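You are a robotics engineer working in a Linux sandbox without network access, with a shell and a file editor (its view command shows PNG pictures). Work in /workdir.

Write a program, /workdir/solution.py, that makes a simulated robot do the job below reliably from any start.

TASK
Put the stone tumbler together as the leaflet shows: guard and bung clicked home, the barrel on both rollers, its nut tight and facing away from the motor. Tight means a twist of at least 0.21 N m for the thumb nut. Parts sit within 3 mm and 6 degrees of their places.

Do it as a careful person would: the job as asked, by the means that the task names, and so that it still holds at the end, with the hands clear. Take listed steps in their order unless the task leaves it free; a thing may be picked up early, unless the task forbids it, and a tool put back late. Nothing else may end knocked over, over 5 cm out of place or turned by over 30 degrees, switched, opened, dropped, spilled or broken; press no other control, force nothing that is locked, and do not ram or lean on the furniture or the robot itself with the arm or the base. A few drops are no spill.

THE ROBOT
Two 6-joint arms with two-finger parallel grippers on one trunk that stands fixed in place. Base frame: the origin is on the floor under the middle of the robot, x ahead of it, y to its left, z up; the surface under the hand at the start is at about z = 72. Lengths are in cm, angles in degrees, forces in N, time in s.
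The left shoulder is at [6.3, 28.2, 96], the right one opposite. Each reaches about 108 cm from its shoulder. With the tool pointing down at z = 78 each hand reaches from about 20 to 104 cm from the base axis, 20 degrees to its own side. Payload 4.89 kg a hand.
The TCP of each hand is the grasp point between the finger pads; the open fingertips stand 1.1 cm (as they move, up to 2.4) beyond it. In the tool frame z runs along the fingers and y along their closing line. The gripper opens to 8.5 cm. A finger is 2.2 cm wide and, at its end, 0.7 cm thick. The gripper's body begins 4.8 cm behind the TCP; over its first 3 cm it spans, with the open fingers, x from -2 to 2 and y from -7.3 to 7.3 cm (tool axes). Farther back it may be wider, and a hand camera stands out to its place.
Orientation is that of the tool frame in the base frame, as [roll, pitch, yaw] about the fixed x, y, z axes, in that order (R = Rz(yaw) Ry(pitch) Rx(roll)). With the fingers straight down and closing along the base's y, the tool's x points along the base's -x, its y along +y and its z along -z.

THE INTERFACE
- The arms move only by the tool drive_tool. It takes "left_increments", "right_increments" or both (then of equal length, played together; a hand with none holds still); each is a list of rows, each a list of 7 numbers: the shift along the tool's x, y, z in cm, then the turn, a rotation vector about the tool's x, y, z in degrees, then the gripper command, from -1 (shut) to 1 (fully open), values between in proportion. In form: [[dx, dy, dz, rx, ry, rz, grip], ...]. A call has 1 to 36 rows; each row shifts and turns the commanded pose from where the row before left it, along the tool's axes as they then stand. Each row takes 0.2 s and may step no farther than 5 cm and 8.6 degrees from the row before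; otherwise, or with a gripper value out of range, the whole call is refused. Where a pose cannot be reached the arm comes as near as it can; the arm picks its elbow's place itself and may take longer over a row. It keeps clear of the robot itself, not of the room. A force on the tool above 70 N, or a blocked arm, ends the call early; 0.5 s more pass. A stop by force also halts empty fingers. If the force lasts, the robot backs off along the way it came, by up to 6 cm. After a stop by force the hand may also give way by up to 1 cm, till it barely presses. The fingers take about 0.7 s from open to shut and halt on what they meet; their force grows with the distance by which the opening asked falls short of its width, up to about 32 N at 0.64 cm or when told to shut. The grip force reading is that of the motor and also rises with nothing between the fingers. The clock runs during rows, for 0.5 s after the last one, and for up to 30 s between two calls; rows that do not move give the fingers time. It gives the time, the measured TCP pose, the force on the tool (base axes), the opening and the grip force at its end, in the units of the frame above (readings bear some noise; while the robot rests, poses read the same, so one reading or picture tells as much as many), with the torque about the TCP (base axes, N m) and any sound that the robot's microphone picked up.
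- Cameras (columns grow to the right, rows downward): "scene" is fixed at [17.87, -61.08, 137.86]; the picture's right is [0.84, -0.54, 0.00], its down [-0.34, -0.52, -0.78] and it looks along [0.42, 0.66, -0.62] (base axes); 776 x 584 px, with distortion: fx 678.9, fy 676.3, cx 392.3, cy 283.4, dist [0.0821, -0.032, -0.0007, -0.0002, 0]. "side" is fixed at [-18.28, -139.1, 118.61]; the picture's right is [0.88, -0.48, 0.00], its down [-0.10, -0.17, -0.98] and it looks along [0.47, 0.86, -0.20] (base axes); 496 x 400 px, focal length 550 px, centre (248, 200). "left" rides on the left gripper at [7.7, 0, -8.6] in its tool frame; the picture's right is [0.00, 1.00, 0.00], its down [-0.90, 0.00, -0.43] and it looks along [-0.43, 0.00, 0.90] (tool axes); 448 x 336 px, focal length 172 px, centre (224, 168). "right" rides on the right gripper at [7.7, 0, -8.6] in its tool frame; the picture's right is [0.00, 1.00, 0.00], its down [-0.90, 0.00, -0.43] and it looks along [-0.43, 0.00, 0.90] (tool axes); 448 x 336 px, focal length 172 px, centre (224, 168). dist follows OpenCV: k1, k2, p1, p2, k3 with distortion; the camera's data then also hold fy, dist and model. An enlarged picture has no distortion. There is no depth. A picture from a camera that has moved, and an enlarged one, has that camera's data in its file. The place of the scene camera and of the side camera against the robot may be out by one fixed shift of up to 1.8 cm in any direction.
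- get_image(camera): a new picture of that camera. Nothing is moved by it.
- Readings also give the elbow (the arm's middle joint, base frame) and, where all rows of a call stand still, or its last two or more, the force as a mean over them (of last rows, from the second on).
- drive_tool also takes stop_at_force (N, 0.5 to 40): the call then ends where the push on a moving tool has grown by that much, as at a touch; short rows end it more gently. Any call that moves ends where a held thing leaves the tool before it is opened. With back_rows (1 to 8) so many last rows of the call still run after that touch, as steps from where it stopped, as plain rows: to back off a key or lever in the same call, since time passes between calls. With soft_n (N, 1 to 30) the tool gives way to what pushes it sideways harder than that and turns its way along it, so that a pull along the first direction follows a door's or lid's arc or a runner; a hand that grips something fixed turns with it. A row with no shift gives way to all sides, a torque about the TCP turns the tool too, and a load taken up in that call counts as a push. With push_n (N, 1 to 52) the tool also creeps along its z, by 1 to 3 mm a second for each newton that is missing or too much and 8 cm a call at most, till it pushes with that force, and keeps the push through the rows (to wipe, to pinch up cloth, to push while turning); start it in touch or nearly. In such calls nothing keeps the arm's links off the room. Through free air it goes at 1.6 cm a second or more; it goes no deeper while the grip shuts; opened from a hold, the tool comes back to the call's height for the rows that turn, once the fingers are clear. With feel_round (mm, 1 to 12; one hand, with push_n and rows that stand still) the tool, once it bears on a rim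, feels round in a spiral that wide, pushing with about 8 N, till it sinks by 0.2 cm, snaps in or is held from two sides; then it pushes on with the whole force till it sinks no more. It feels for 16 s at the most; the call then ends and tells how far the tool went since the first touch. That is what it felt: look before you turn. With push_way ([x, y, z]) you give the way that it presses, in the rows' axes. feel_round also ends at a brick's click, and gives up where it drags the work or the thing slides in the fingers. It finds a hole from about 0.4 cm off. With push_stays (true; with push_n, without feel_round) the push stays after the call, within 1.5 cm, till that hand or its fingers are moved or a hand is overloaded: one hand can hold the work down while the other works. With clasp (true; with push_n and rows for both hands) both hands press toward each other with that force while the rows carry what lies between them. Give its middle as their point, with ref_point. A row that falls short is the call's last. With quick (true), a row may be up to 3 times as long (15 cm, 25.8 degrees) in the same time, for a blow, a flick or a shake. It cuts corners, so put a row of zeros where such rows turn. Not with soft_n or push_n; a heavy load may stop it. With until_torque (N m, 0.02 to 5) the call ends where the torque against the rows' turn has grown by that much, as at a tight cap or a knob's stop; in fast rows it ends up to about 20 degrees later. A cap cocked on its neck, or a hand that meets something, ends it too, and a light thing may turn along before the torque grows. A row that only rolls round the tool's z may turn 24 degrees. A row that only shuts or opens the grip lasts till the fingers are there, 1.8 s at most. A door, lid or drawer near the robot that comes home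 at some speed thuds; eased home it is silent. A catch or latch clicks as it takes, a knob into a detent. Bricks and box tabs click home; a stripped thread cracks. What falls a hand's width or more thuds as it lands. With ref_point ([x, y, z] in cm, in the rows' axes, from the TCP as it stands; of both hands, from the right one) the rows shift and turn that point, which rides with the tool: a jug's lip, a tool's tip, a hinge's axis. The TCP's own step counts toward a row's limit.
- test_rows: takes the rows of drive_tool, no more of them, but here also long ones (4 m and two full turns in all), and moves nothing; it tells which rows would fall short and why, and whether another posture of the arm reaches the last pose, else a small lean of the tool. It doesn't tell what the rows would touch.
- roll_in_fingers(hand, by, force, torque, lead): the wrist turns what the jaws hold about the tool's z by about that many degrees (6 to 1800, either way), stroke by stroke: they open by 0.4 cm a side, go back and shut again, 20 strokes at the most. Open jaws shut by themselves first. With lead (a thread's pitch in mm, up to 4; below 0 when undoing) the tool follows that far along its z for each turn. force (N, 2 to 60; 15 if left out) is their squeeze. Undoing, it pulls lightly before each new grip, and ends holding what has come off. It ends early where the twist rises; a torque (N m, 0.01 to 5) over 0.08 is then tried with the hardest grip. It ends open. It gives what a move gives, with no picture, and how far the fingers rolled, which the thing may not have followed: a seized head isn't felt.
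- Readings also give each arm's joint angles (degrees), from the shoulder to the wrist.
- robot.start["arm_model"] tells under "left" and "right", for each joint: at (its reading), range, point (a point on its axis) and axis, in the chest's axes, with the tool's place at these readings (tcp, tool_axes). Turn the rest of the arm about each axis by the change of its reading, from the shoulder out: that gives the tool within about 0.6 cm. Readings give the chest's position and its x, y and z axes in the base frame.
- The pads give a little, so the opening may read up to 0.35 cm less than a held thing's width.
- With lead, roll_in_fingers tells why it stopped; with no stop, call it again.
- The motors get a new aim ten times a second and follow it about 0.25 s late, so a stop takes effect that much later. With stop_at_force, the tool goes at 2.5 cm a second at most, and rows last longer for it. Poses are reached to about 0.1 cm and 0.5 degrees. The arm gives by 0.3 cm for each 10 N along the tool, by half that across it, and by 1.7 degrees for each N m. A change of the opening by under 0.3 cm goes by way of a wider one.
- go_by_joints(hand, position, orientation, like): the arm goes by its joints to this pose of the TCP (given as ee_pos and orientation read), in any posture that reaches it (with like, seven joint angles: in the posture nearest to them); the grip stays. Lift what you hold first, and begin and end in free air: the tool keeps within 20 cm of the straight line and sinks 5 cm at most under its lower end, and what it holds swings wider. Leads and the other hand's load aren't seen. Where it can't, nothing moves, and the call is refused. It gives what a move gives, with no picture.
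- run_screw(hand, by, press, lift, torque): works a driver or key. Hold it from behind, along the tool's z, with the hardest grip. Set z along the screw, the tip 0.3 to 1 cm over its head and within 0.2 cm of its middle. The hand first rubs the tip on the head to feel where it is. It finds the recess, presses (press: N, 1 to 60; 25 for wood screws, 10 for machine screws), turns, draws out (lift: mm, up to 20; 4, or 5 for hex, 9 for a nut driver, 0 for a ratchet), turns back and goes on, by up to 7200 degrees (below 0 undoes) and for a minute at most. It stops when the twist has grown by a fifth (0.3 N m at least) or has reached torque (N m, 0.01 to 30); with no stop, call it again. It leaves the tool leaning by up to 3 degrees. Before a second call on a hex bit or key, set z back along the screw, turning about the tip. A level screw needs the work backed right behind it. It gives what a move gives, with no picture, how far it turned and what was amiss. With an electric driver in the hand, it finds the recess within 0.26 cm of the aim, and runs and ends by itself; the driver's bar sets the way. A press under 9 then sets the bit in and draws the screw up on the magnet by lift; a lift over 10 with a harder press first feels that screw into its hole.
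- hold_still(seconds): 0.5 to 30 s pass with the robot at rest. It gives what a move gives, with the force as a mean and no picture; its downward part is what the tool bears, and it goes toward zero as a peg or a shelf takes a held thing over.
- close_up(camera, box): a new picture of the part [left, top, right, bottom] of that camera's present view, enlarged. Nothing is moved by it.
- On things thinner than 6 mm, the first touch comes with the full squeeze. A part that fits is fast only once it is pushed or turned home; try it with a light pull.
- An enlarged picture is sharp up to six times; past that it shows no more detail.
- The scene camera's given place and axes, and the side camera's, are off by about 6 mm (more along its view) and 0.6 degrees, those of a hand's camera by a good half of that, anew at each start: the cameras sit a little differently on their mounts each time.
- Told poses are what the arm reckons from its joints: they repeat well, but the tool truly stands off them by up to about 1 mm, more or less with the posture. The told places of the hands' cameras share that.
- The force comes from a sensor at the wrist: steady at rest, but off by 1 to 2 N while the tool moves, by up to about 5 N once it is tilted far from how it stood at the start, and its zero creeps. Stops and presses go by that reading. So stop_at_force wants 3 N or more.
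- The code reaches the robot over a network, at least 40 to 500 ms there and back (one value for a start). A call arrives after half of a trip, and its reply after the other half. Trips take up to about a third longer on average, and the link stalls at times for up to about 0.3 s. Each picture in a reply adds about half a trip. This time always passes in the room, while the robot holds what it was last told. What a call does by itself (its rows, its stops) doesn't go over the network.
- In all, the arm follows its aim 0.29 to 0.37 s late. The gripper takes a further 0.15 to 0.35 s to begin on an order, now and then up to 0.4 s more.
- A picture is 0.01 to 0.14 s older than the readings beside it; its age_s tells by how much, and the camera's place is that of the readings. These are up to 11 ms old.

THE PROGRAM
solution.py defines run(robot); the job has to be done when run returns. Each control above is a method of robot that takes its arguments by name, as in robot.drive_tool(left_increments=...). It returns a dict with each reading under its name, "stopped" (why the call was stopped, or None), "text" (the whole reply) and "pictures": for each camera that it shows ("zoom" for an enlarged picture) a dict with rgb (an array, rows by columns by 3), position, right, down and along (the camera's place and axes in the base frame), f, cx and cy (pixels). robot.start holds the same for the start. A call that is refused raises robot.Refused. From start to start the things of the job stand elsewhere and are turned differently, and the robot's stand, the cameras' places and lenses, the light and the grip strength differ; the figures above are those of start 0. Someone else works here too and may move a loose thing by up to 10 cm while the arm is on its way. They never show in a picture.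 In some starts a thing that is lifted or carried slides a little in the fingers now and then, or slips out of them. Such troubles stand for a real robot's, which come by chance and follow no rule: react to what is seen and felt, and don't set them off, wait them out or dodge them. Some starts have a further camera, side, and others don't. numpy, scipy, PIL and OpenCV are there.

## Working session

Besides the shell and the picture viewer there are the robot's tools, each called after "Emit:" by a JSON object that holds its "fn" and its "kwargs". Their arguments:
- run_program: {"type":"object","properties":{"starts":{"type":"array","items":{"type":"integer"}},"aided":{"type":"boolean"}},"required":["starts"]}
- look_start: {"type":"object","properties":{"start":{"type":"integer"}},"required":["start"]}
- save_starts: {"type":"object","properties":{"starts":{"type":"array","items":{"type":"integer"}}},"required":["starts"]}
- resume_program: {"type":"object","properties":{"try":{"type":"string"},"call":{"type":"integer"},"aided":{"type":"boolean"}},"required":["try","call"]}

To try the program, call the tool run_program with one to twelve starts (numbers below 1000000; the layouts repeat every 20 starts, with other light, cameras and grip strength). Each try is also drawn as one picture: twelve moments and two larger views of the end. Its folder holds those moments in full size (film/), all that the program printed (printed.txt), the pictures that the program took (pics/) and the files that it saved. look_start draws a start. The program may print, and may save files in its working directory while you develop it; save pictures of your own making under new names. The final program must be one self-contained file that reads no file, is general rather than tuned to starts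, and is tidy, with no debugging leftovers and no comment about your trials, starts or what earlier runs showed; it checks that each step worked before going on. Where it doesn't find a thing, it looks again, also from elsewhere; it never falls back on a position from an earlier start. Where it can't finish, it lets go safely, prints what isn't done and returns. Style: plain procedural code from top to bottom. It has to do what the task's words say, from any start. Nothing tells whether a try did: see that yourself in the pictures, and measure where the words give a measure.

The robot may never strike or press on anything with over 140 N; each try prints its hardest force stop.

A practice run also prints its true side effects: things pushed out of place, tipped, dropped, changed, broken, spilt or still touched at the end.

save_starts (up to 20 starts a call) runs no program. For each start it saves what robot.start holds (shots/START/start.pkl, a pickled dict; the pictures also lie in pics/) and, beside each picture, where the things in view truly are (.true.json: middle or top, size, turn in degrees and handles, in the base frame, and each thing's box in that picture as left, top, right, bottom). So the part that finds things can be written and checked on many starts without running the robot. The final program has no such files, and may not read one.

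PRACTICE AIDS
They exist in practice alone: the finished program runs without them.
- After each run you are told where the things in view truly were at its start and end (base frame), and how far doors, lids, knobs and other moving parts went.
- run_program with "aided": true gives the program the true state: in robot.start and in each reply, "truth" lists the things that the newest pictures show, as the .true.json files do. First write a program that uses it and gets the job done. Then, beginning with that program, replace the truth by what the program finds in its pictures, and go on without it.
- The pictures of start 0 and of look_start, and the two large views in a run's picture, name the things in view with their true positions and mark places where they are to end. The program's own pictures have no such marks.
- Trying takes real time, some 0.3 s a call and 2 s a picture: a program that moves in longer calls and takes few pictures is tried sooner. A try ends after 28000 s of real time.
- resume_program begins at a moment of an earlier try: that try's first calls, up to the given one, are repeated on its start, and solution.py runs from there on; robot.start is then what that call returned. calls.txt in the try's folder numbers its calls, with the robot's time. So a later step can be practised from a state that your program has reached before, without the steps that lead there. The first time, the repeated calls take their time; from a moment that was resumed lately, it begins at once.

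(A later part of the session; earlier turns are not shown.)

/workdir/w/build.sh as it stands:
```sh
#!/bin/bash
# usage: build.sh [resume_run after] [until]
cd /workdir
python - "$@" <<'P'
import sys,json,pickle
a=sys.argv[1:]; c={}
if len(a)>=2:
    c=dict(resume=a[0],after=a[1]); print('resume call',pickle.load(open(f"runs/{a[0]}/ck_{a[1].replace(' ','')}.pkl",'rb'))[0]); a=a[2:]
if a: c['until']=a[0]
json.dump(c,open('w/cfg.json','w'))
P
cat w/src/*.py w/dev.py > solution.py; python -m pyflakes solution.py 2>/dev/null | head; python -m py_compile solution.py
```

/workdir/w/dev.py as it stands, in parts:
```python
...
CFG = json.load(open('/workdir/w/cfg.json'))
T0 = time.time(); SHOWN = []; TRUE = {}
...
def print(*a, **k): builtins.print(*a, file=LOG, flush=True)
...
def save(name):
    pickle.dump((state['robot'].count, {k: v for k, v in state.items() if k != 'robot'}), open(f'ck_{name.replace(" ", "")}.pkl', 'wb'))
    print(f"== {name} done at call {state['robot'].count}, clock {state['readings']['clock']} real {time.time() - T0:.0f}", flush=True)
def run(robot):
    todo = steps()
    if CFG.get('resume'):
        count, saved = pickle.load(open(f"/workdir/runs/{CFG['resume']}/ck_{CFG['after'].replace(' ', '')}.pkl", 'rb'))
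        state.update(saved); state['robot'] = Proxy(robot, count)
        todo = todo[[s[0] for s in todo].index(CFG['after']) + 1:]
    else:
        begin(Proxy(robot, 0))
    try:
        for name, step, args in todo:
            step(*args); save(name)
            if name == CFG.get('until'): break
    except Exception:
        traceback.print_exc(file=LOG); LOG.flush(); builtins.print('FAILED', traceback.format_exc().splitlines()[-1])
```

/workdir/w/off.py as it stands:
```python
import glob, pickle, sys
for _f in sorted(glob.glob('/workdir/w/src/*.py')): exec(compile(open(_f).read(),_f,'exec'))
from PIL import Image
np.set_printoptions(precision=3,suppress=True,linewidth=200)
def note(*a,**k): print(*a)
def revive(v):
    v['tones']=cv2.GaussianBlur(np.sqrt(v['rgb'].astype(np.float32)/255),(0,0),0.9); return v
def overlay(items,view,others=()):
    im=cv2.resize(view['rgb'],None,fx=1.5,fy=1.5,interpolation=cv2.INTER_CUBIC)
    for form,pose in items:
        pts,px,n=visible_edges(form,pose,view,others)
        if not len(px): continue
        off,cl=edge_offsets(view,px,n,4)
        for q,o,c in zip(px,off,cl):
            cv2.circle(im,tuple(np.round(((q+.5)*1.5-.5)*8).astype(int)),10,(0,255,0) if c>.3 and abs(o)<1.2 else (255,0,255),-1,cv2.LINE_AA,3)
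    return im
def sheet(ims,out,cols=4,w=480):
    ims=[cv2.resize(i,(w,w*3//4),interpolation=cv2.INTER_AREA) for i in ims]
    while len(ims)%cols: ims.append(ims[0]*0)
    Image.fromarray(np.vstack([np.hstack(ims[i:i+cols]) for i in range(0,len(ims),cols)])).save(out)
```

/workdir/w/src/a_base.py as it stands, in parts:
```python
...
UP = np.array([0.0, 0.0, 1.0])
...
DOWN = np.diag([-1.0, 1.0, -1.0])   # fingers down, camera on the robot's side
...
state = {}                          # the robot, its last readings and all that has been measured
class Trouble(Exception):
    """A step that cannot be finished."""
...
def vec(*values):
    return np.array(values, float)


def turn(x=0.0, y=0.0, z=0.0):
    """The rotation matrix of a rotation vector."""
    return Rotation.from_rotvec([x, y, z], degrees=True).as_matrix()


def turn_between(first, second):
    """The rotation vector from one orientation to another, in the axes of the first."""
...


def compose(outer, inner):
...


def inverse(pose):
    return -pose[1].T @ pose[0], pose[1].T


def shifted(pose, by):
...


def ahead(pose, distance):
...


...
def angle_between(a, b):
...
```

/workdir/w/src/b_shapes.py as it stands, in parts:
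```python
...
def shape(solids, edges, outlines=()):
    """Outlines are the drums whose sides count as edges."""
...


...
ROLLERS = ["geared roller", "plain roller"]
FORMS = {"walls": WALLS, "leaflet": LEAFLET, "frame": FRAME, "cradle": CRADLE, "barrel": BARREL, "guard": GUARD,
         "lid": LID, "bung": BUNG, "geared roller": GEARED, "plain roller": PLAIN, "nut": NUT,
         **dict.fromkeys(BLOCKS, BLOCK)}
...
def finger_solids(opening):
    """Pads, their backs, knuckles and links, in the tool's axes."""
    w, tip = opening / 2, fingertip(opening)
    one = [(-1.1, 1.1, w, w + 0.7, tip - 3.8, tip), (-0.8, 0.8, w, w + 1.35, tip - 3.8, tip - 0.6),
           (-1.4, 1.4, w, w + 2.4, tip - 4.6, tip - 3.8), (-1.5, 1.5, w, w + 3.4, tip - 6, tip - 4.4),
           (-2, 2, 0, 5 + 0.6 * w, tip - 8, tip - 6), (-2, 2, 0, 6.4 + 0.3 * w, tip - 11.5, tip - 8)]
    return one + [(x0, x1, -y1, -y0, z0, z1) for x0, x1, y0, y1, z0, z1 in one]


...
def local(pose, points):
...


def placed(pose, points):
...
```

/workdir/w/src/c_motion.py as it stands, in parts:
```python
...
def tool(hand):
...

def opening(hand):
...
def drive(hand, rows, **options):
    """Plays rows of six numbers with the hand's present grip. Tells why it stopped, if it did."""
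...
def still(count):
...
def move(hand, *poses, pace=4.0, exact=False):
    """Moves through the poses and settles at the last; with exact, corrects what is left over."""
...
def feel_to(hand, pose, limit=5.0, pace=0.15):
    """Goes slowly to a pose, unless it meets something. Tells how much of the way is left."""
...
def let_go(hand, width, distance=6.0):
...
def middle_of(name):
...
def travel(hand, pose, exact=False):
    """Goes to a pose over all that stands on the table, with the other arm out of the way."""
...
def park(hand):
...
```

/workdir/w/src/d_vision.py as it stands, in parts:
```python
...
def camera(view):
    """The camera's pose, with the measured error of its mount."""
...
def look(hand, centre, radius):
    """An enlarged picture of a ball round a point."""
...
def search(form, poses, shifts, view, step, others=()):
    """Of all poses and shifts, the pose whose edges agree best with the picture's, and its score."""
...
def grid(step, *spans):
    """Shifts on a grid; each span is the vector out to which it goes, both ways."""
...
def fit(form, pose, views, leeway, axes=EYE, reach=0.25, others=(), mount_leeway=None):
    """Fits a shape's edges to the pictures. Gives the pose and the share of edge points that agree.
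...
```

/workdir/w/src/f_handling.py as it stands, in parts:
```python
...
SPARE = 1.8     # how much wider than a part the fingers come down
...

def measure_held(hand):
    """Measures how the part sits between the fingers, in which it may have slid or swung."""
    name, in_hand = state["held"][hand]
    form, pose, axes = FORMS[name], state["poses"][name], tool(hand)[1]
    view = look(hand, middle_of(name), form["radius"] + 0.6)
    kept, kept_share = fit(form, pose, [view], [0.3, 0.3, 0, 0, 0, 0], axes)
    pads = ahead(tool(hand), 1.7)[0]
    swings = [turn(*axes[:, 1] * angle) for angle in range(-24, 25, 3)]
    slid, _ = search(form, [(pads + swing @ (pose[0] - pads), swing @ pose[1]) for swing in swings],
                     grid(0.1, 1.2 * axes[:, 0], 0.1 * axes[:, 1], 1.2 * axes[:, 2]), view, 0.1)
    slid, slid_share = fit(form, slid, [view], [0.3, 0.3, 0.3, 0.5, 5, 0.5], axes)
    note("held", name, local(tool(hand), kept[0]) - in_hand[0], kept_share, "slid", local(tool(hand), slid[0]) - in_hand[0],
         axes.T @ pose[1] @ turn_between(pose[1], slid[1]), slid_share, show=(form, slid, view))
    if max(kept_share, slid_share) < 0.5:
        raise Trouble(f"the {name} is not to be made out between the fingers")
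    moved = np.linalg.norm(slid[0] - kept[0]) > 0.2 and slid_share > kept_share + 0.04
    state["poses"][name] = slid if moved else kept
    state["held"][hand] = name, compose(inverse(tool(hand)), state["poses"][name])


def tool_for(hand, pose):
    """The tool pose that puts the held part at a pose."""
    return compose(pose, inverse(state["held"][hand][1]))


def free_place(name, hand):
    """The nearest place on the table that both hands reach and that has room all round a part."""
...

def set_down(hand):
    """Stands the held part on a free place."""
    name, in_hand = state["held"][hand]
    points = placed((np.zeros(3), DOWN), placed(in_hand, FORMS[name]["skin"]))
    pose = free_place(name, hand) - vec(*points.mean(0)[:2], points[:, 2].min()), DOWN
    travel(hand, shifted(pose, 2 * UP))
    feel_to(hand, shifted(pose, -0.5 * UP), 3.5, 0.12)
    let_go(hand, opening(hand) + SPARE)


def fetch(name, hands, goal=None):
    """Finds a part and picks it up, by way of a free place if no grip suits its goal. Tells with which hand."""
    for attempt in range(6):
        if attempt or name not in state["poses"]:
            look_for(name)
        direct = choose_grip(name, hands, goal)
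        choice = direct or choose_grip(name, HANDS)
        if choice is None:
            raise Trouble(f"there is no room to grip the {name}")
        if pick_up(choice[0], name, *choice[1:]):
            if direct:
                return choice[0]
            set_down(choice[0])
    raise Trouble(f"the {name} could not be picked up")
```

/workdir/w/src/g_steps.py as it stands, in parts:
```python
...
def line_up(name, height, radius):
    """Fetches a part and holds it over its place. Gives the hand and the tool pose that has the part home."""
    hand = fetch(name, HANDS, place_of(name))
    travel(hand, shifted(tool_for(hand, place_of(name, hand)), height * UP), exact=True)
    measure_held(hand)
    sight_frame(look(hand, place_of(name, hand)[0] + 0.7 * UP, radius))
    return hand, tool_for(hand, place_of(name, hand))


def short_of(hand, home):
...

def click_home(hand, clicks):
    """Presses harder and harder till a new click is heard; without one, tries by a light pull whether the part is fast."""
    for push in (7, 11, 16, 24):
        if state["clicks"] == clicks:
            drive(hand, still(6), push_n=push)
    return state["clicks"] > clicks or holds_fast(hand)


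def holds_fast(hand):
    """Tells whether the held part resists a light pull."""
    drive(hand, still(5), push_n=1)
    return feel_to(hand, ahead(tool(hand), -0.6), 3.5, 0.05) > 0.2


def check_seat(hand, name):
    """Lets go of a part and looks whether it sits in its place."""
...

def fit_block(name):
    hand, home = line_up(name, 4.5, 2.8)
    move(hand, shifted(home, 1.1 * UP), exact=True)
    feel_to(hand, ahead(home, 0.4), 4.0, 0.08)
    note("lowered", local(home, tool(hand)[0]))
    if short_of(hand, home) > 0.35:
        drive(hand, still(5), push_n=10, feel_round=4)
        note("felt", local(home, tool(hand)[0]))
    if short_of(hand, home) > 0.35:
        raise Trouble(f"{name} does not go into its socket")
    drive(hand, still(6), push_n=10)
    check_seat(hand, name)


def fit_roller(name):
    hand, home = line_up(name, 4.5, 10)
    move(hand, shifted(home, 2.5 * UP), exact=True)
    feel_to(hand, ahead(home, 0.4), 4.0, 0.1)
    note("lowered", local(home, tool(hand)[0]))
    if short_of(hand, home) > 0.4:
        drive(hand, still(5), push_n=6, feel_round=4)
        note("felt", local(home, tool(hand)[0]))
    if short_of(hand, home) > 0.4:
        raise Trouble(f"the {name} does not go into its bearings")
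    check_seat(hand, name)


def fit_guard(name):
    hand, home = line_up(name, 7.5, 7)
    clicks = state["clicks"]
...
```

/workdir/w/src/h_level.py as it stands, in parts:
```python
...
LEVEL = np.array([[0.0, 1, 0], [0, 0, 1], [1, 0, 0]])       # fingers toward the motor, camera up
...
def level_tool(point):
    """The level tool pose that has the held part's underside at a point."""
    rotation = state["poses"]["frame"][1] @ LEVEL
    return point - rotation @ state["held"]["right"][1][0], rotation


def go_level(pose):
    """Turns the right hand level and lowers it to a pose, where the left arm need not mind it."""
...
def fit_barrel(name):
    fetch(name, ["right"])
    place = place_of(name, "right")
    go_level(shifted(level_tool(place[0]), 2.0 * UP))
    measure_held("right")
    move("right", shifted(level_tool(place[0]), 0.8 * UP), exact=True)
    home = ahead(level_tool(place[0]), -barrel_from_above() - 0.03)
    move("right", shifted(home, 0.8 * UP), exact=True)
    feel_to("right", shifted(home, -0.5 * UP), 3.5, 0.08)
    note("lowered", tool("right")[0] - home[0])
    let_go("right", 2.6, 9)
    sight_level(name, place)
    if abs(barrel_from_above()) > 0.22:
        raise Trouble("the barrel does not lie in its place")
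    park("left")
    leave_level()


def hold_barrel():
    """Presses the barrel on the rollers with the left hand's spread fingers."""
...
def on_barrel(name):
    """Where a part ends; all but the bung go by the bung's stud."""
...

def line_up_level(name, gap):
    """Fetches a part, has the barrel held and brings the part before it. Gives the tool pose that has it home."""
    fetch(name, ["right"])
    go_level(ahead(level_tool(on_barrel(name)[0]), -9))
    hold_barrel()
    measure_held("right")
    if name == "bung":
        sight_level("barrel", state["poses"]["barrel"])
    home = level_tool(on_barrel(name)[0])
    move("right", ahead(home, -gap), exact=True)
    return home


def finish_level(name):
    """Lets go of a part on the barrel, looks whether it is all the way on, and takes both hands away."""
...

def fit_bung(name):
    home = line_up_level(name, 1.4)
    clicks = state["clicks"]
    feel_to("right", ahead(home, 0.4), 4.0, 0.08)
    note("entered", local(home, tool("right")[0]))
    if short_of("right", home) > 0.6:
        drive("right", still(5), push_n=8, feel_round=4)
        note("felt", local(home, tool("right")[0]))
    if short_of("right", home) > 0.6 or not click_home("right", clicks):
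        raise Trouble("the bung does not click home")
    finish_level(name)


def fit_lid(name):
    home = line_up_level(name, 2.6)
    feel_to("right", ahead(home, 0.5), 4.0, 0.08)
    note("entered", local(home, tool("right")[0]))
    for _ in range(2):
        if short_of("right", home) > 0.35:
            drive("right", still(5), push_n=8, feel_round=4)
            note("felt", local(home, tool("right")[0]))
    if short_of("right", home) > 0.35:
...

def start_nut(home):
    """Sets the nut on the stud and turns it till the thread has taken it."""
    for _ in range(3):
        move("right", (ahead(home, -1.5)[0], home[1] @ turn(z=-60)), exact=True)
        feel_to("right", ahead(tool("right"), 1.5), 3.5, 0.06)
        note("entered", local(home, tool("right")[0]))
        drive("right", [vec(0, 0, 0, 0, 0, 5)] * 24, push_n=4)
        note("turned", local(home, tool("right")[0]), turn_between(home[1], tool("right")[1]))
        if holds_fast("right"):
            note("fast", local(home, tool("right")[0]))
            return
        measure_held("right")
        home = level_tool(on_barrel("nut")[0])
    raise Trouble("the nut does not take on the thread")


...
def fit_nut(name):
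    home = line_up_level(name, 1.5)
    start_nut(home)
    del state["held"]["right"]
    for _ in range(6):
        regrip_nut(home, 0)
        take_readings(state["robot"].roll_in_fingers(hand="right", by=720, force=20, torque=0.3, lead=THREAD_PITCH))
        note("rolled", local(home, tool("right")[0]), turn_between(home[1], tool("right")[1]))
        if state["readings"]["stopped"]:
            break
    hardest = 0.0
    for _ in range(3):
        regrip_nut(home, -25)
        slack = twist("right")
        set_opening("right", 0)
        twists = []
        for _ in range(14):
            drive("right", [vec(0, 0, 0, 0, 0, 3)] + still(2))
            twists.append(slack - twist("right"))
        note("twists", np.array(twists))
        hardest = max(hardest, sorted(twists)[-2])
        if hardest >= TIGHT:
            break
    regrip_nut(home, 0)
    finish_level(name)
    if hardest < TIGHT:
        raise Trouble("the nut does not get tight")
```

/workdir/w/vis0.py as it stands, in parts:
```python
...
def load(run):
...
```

View /workdir/w/m1.png

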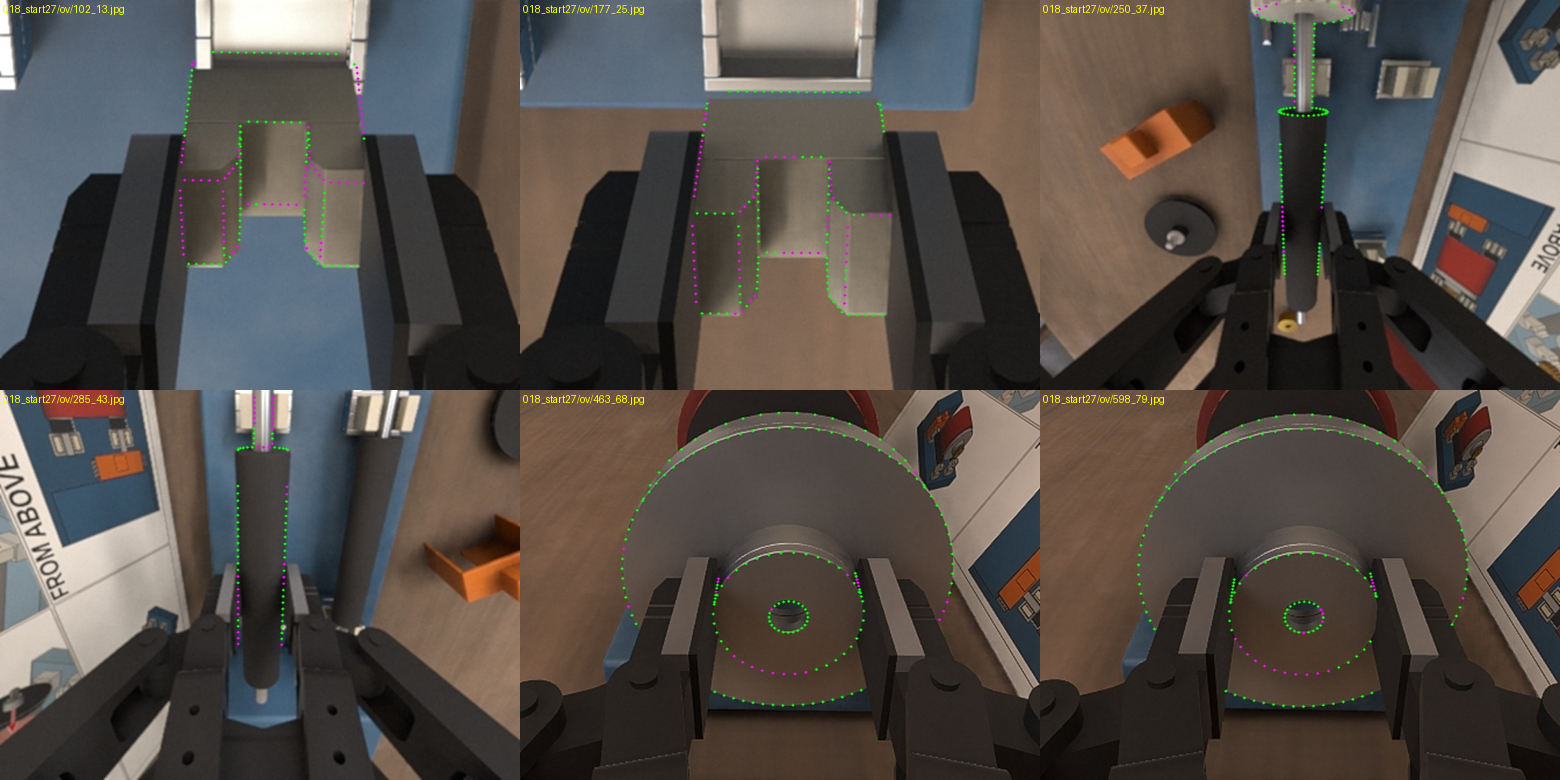

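```bash
cd /workdir
cat > /tmp/a.py <<'E'
exec(open('/workdir/w/off.py').read())
d=pickle.load(open(glob.glob('/workdir/runs/018_start27/ov/285*.pkl')[0],'rb')); state.update(d['state']); v=revive(d['view'])
print(v['rgb'].shape, v['opening'])
eye,ax=camera(v); T=v['tool']
for px in [(261,345),(261,335),(240,335),(285,335),(240,300),(225,300)]:
    p=vec(*px)*v['rgb'].shape[1]/520
    ray=ax@np.r_[(p-v['centre'])/v['f'],1]; e=local(T,eye); r=T[1].T@ray
    print(px,[ (e+r*(x-e[0])/r[0]).round(2) for x in (2,1.5)])
Image.fromarray(cv2.resize(v['rgb'],None,fx=2.2,fy=2.2,interpolation=cv2.INTER_CUBIC)).save('/workdir/w/m1.png')
E
python /tmp/a.py
```

```text
(336, 448, 3) 2.16
(261, 345) [array([ 2.  ,  0.01, -5.69]), array([ 1.5 ,  0.01, -5.44])]
(261, 335) [array([ 2.  ,  0.01, -5.51]), array([ 1.5 ,  0.01, -5.25])]
(240, 335) [array([ 2.  , -0.42, -5.52]), array([ 1.5 , -0.45, -5.25])]
(285, 335) [array([ 2.  ,  0.49, -5.51]), array([ 1.5 ,  0.54, -5.24])]
(240, 300) [array([ 2.  , -0.47, -4.8 ]), array([ 1.5 , -0.5 , -4.47])]
(225, 300) [array([ 2.  , -0.81, -4.8 ]), array([ 1.5 , -0.87, -4.47])]
```

View /workdir/w/m1.png

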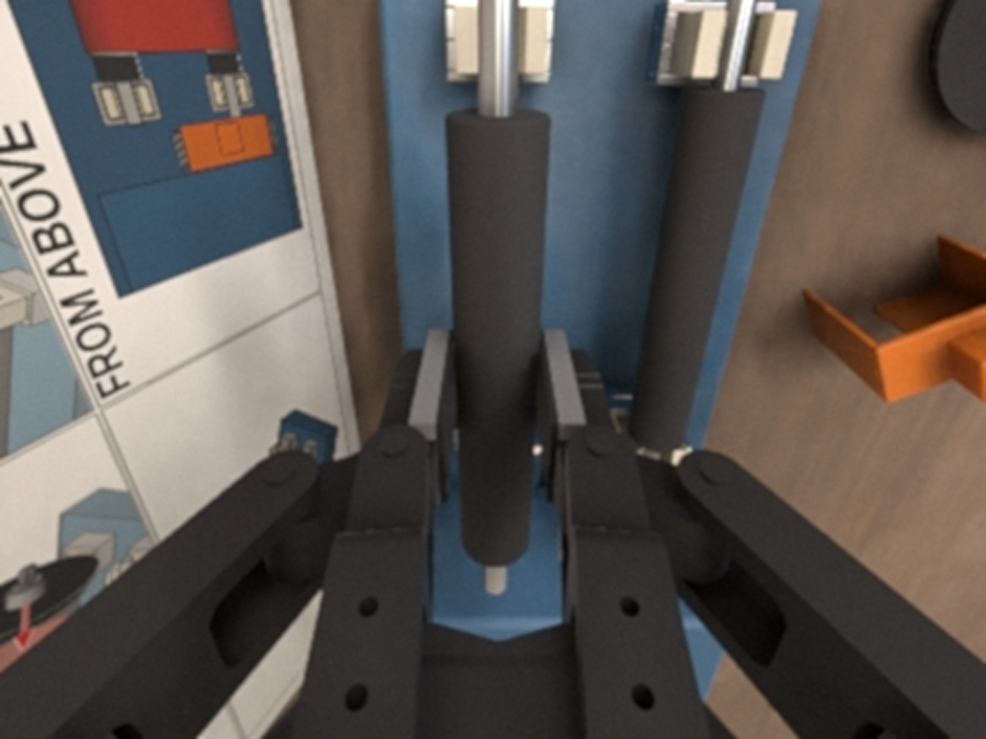

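```bash
cd /workdir; python - <<'E'
import re
def sub(f,a,b,n=1):
    s=open(f).read(); assert s.count(a)>=1,(f,a); open(f,'w').write(s.replace(a,b) if n==0 else s.replace(a,b,n))
def between(f,a,b,new):
    s=open(f).read(); i=s.index(a); j=s.index(b,i) if b else len(s); open(f,'w').write(s[:i]+new+s[j:])
sub('w/src/b_shapes.py',"(-2, 2, 0, 5 + 0.6 * w, tip - 8, tip - 6), (-2, 2, 0, 6.4 + 0.3 * w, tip - 11.5, tip - 8)]",
 "(-2, 2, min(w, 1.2), 5 + 0.6 * w, tip - 8, tip - 6), (-2, 2, 0, 6.4 + 0.3 * w, tip - 11.5, -5.6)]")
between('w/src/f_handling.py','def measure_held','def tool_for','''def held_pose(form, pose, views, level):
    """The simplest of these that the pictures bear out: the part has stayed, slid out, slid anyhow, or swung."""
    pads, axes = ahead(views[0]["tool"], 1.7)
    x, y, z = axes.T
    swings = [(pads + swing @ (pose[0] - pads), swing @ pose[1]) for swing in (turn(*y * a) for a in range(-30, 31, 3))]
    anyhow = grid(0.1, 1.4 * x, 0.1 * y, 1.4 * z)
    options = []
    for doubt, poses, shifts, leeway in ((0.0, [pose], grid(0.1), [0.3, 0.3, 0, 0, 0, 0]),
                                         (0.03, [pose], grid(0.1, 1.6 * z), [0.04, 0.3, 0.3, 0, 0, 0]),
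                                         (0.06, [pose], anyhow, [0.3, 0.3, 0.3, 0, 0, 0]),
                                         (0.12, swings, anyhow, [0.3, 0.3, 0.3, 0.5, 5, 0.5]))[2 * level:]:
        for start in [pose] + [search(form, poses, shifts, view, 0.1)[0] for view in views]:
            found, share = fit(form, start, views, leeway, axes)
            options.append((share - doubt, share, found))
    note("options", vec(*[option[1] for option in options]))
    return max(options, key=lambda option: option[0])[:0:-1]


def measure_held(hand):
    """Advances by 2.5 cm and measures how the part sits between the fingers, against two backgrounds."""
    name, in_hand = state["held"][hand]
    form = FORMS[name]
    first = look(hand, middle_of(name), form["radius"] + 1.0)
    move(hand, ahead(tool(hand), 2.5), pace=1.5)
    first.update(told=compose(tool(hand), compose(inverse(first["tool"]), first["told"])), tool=tool(hand))
    views = [look(hand, middle_of(name), form["radius"] + 1.0), first]
    pose, share = held_pose(form, state["poses"][name], views, tool(hand)[1][2, 2] > -0.5)
    note("held", name, local(tool(hand), pose[0]) - in_hand[0], in_hand[1] @ turn_between(state["poses"][name][1], pose[1]), share,
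         show=(form, pose, views[0]))
    if share < 0.45:
        raise Trouble(f"the {name} is not to be made out between the fingers")
    state["poses"][name] = pose
    state["held"][hand] = name, compose(inverse(tool(hand)), pose)


''')
f='w/src/g_steps.py'
sub(f,"height * UP), exact=True)\n    measure_held","(height + 2.5) * UP))\n    measure_held")
between(f,'def click_home','def holds_fast','''def feel_home(hand, home, push, pace=0.1):
    """Feels the held part into its place, searching round where it meets a rim. Tells whether it got there."""
    for _ in range(3):
        feel_to(hand, ahead(tool(hand), short_of(hand, home) + 0.5), 4.0, pace)
        note("lowered", local(home, tool(hand)[0]))
        if short_of(hand, home) > 0.35:
            drive(hand, still(5), push_n=push, feel_round=4)
            note("felt", local(home, tool(hand)[0]))
        if short_of(hand, home) <= 0.35:
            return True
    return False


def click_home(hand, home):
    """Feels the held part into its place and presses harder and harder till it clicks. Tells whether it is fast."""
    clicks = state["clicks"]
    if not feel_home(hand, home, 8) and state["clicks"] == clicks:
        return False
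    for options in ({"push_n": 8}, {"push_n": 12}, {"push_n": 12, "feel_round": 3}, {"push_n": 20}):
        if state["clicks"] == clicks:
            drive(hand, still(6), **options)
    return state["clicks"] > clicks or holds_fast(hand)


''')
between(f,'def fit_block',None,'''def fit_block(name):
    hand, home = line_up(name, 4.8, 2.8)
    move(hand, shifted(home, 1.1 * UP), exact=True)
    if not feel_home(hand, home, 10, 0.08):
        raise Trouble(f"{name} does not go into its socket")
    drive(hand, still(6), push_n=10)
    check_seat(hand, name)


def fit_roller(name):
    hand, home = line_up(name, 6.0, 10)
    move(hand, shifted(home, 2.5 * UP), exact=True)
    if not feel_home(hand, home, 6):
        raise Trouble(f"the {name} does not go into its bearings")
    check_seat(hand, name)


def fit_guard(name):
    """The guard ends close by the motor, so it keeps off it till it is past the motor's top."""
    hand, home = line_up(name, 8.3, 7)
    off_motor = -state["poses"]["frame"][1][:, 1]
    home = shifted(home, 0.08 * off_motor)
    move(hand, shifted(home, 7.2 * UP + 0.3 * off_motor), exact=True)
    if feel_to(hand, shifted(home, 5.5 * UP + 0.3 * off_motor), 4.0, 0.15) < 0.4:
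        move(hand, shifted(home, 5.5 * UP), exact=True)
    if not click_home(hand, home):
        raise Trouble("the guard does not click home")
    check_seat(hand, name)
''')
f='w/src/h_level.py'
sub(f,'go_level(shifted(level_tool(place[0]), 2.0 * UP))','go_level(ahead(shifted(level_tool(place[0]), 3.0 * UP), -2.5))')
sub(f,'''    go_level(ahead(level_tool(on_barrel(name)[0]), -9))
    hold_barrel()
    measure_held("right")
''','''    go_level(ahead(shifted(level_tool(on_barrel(name)[0]), 0.3 * UP), -11))
    hold_barrel()
    measure_held("right")
''')
sub(f,'def line_up_level(name, gap):','def line_up_level(name):')
sub(f,'''    move("right", ahead(home, -gap), exact=True)
    return home''','''    move("right", ahead(shifted(home, 0.3 * UP), -4.8), exact=True)
    return home''')
between(f,'def fit_bung','def start_nut','''def fit_bung(name):
    home = line_up_level(name)
    move("right", ahead(shifted(home, 0.3 * UP), -1.6), ahead(home, -1.4), exact=True)
    if not click_home("right", home):
        raise Trouble("the bung does not click home")
    finish_level(name)


def fit_lid(name):
    """The lid's rim barely clears the end blocks, so it passes over them a little high."""
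    home = line_up_level(name)
    feel_to("right", ahead(shifted(home, 0.3 * UP), -1.65), 3.5, 0.2)
    note("passed", local(home, tool("right")[0]))
    feel_to("right", ahead(home, -short_of("right", home)), 3.5, 0.05)
    note("centred", local(home, tool("right")[0]))
    if not feel_home("right", home, 8, 0.08):
        raise Trouble("the lid does not go over the stud")
    finish_level(name)


''')
sub(f,'line_up_level(name, 1.5)','line_up_level(name)')
sub(f,'''        measure_held("right")
        home = level_tool(on_barrel("nut")[0])''','''        move("right", ahead(home, -7))
        measure_held("right")
        home = level_tool(on_barrel("nut")[0])''')
E
cat > /tmp/a.py <<'E'
exec(open('/workdir/w/off.py').read())
import time
ims=[]
for run,calls in (('018_start27',(102,177,250,285,320,359,463)),('018_start25',(139,177,253,714))):
  for c in calls:
    d=pickle.load(open(glob.glob(f'/workdir/runs/{run}/ov/{c}*.pkl')[0],'rb')); state.update(d['state']); v=revive(d['view'])
    name,ih=state['held'][v['hand']]; t=time.time()
    pose,sh=held_pose(FORMS[name],state['poses'][name],[v],v['tool'][1][2,2]>-.5)
    print(run,c,name,local(v['tool'],pose[0])-ih[0],ih[1]@turn_between(state['poses'][name][1],pose[1]),sh,round(time.time()-t,1))
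E
python /tmp/a.py
```

```text
options [0.301 0.301 0.301 0.782 0.307 0.776 0.301 0.686]
018_start27 102 block 1 [-0.004  0.035  1.   ] [ 0.  0. -0.] 0.7816091954022989 0.7
options [0.811 0.811 0.776 0.776 0.774 0.855 0.823 0.861]
018_start27 177 block 3 [0.104 0.04  0.   ] [ 0.  0. -0.] 0.8109756097560976 0.7
options [0.671 0.671 0.48  0.48  0.705 0.712 0.794 0.8  ]
018_start27 250 geared roller [-0.121  0.065  0.075] [-0.003  0.312 -0.305] 0.8 0.9
options [0.472 0.472 0.583 0.575 0.556 0.625 0.598 0.664]
018_start27 285 plain roller [-0.209  0.026  0.332] [-0.  0. -0.] 0.625 0.5
options [0.823 0.823 0.566 0.533 0.814 0.814 0.832 0.818]
018_start27 320 guard [-0.16   0.123 -0.   ] [ 0. -0. -0.] 0.8230088495575221 0.8
options [0.868 0.874 0.911 0.911]
018_start27 359 barrel [ 0.069 -0.045  0.084] [-0. -0. -0.] 0.8736842105263158 0.9
options [0.877 0.883 0.871 0.871]
018_start27 463 lid [0.031 0.152 0.08 ] [-0.  0. -0.] 0.8830409356725146 0.6
options [0.876 0.876 0.876 0.876 0.901 0.847 0.888 0.853]
018_start25 139 block 2 [ 0.003 -0.094  0.   ] [-0. -0.  0.] 0.8757763975155279 1.0
options [0.81  0.81  0.816 0.816 0.86  0.835 0.829 0.823]
018_start25 177 block 3 [ 0.013 -0.148  0.   ] [-0. -0.  0.] 0.8098159509202454 1.1
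options [0.732 0.732 0.734 0.734 0.832 0.839 0.826 0.778]
018_start25 253 geared roller [-0.172 -0.087  0.061] [-0. -0.  0.] 0.8391608391608392 0.5
options [0.823 0.8   0.862 0.885]
018_start25 714 nut [-0.214  0.019  0.382] [ 0.018 -1.626  0.   ] 0.8846153846153846 0.4
```

```bash
cd /workdir; cat > w/ed.py <<'E'
def sub(f,a,b,n=1):
    f='/workdir/w/'+f; s=open(f).read(); assert s.count(a)>=1,(f,a); open(f,'w').write(s.replace(a,b) if n==0 else s.replace(a,b,n))
def between(f,a,b,new):
    f='/workdir/w/'+f; s=open(f).read(); i=s.index(a); j=s.index(b,i) if b else len(s); open(f,'w').write(s[:i]+new+s[j:])
E
python - <<'E'
exec(open('/workdir/w/ed.py').read())
f='src/f_handling.py'
between(f,'    for doubt, poses, shifts, leeway in','    note("options"','''    for doubt, poses, shifts, leeway in ((0.0, [pose], grid(0.1), [0.3, 0.3, 0, 0.3, 0.3, 0.3]),
                                         (0.03, [pose], grid(0.1, 1.6 * z), [0.04, 0.3, 0.3, 0.3, 0.3, 0.3]),
                                         (0.06, [pose], anyhow, [0.3, 0.3, 0.3, 0.3, 0.3, 0.3]),
                                         (0.12, swings, anyhow, [0.3, 0.3, 0.3, 0.5, 5, 0.5]))[2 * level:]:
        for start in [pose] + [search(form, poses, shifts, view, 0.1)[0] for view in views]:
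            found, share = fit(form, start, views, leeway, axes)
            options.append((share - doubt, share, found))
''')
between(f,'def set_down','def fetch','''def set_down(hand):
    """Stands the held part on a free place."""
    name, in_hand = state["held"][hand]
    upright = in_hand[1][:, 0 if name in ROLLERS else 2]
    rotation = DOWN @ turn(y=-np.degrees(np.arctan(upright[0] / upright[2])))
    points = placed((np.zeros(3), rotation), placed(in_hand, FORMS[name]["skin"]))
    pose = free_place(name, hand) - vec(*points.mean(0)[:2], points[:, 2].min()), rotation
    travel(hand, shifted(pose, 2 * UP))
    feel_to(hand, shifted(pose, -0.5 * UP), 3.5, 0.12)
    let_go(hand, opening(hand) + SPARE)


''')
f='src/h_level.py'
sub(f,'''    rotation = state["poses"]["frame"][1] @ LEVEL
    return point - rotation @ state["held"]["right"][1][0], rotation''','''    name, (position, axes) = state["held"]["right"]
    if angle_between(axes[:, 2], -UP) > 4:
        raise Trouble(f"the {name} has swung in the fingers")
    rotation = state["poses"]["frame"][1] @ LEVEL
    return point - rotation @ position, rotation''')
sub('dev.py','''            if name == CFG.get('until'): break
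''','''            if name == CFG.get('until'): break
        else:
            park('left'); park('right'); builtins.print('DONE', state['robot'].count, 'calls', round(time.time() - T0), 's')
''')
E
w/build.sh
```

```text
(no output)
```

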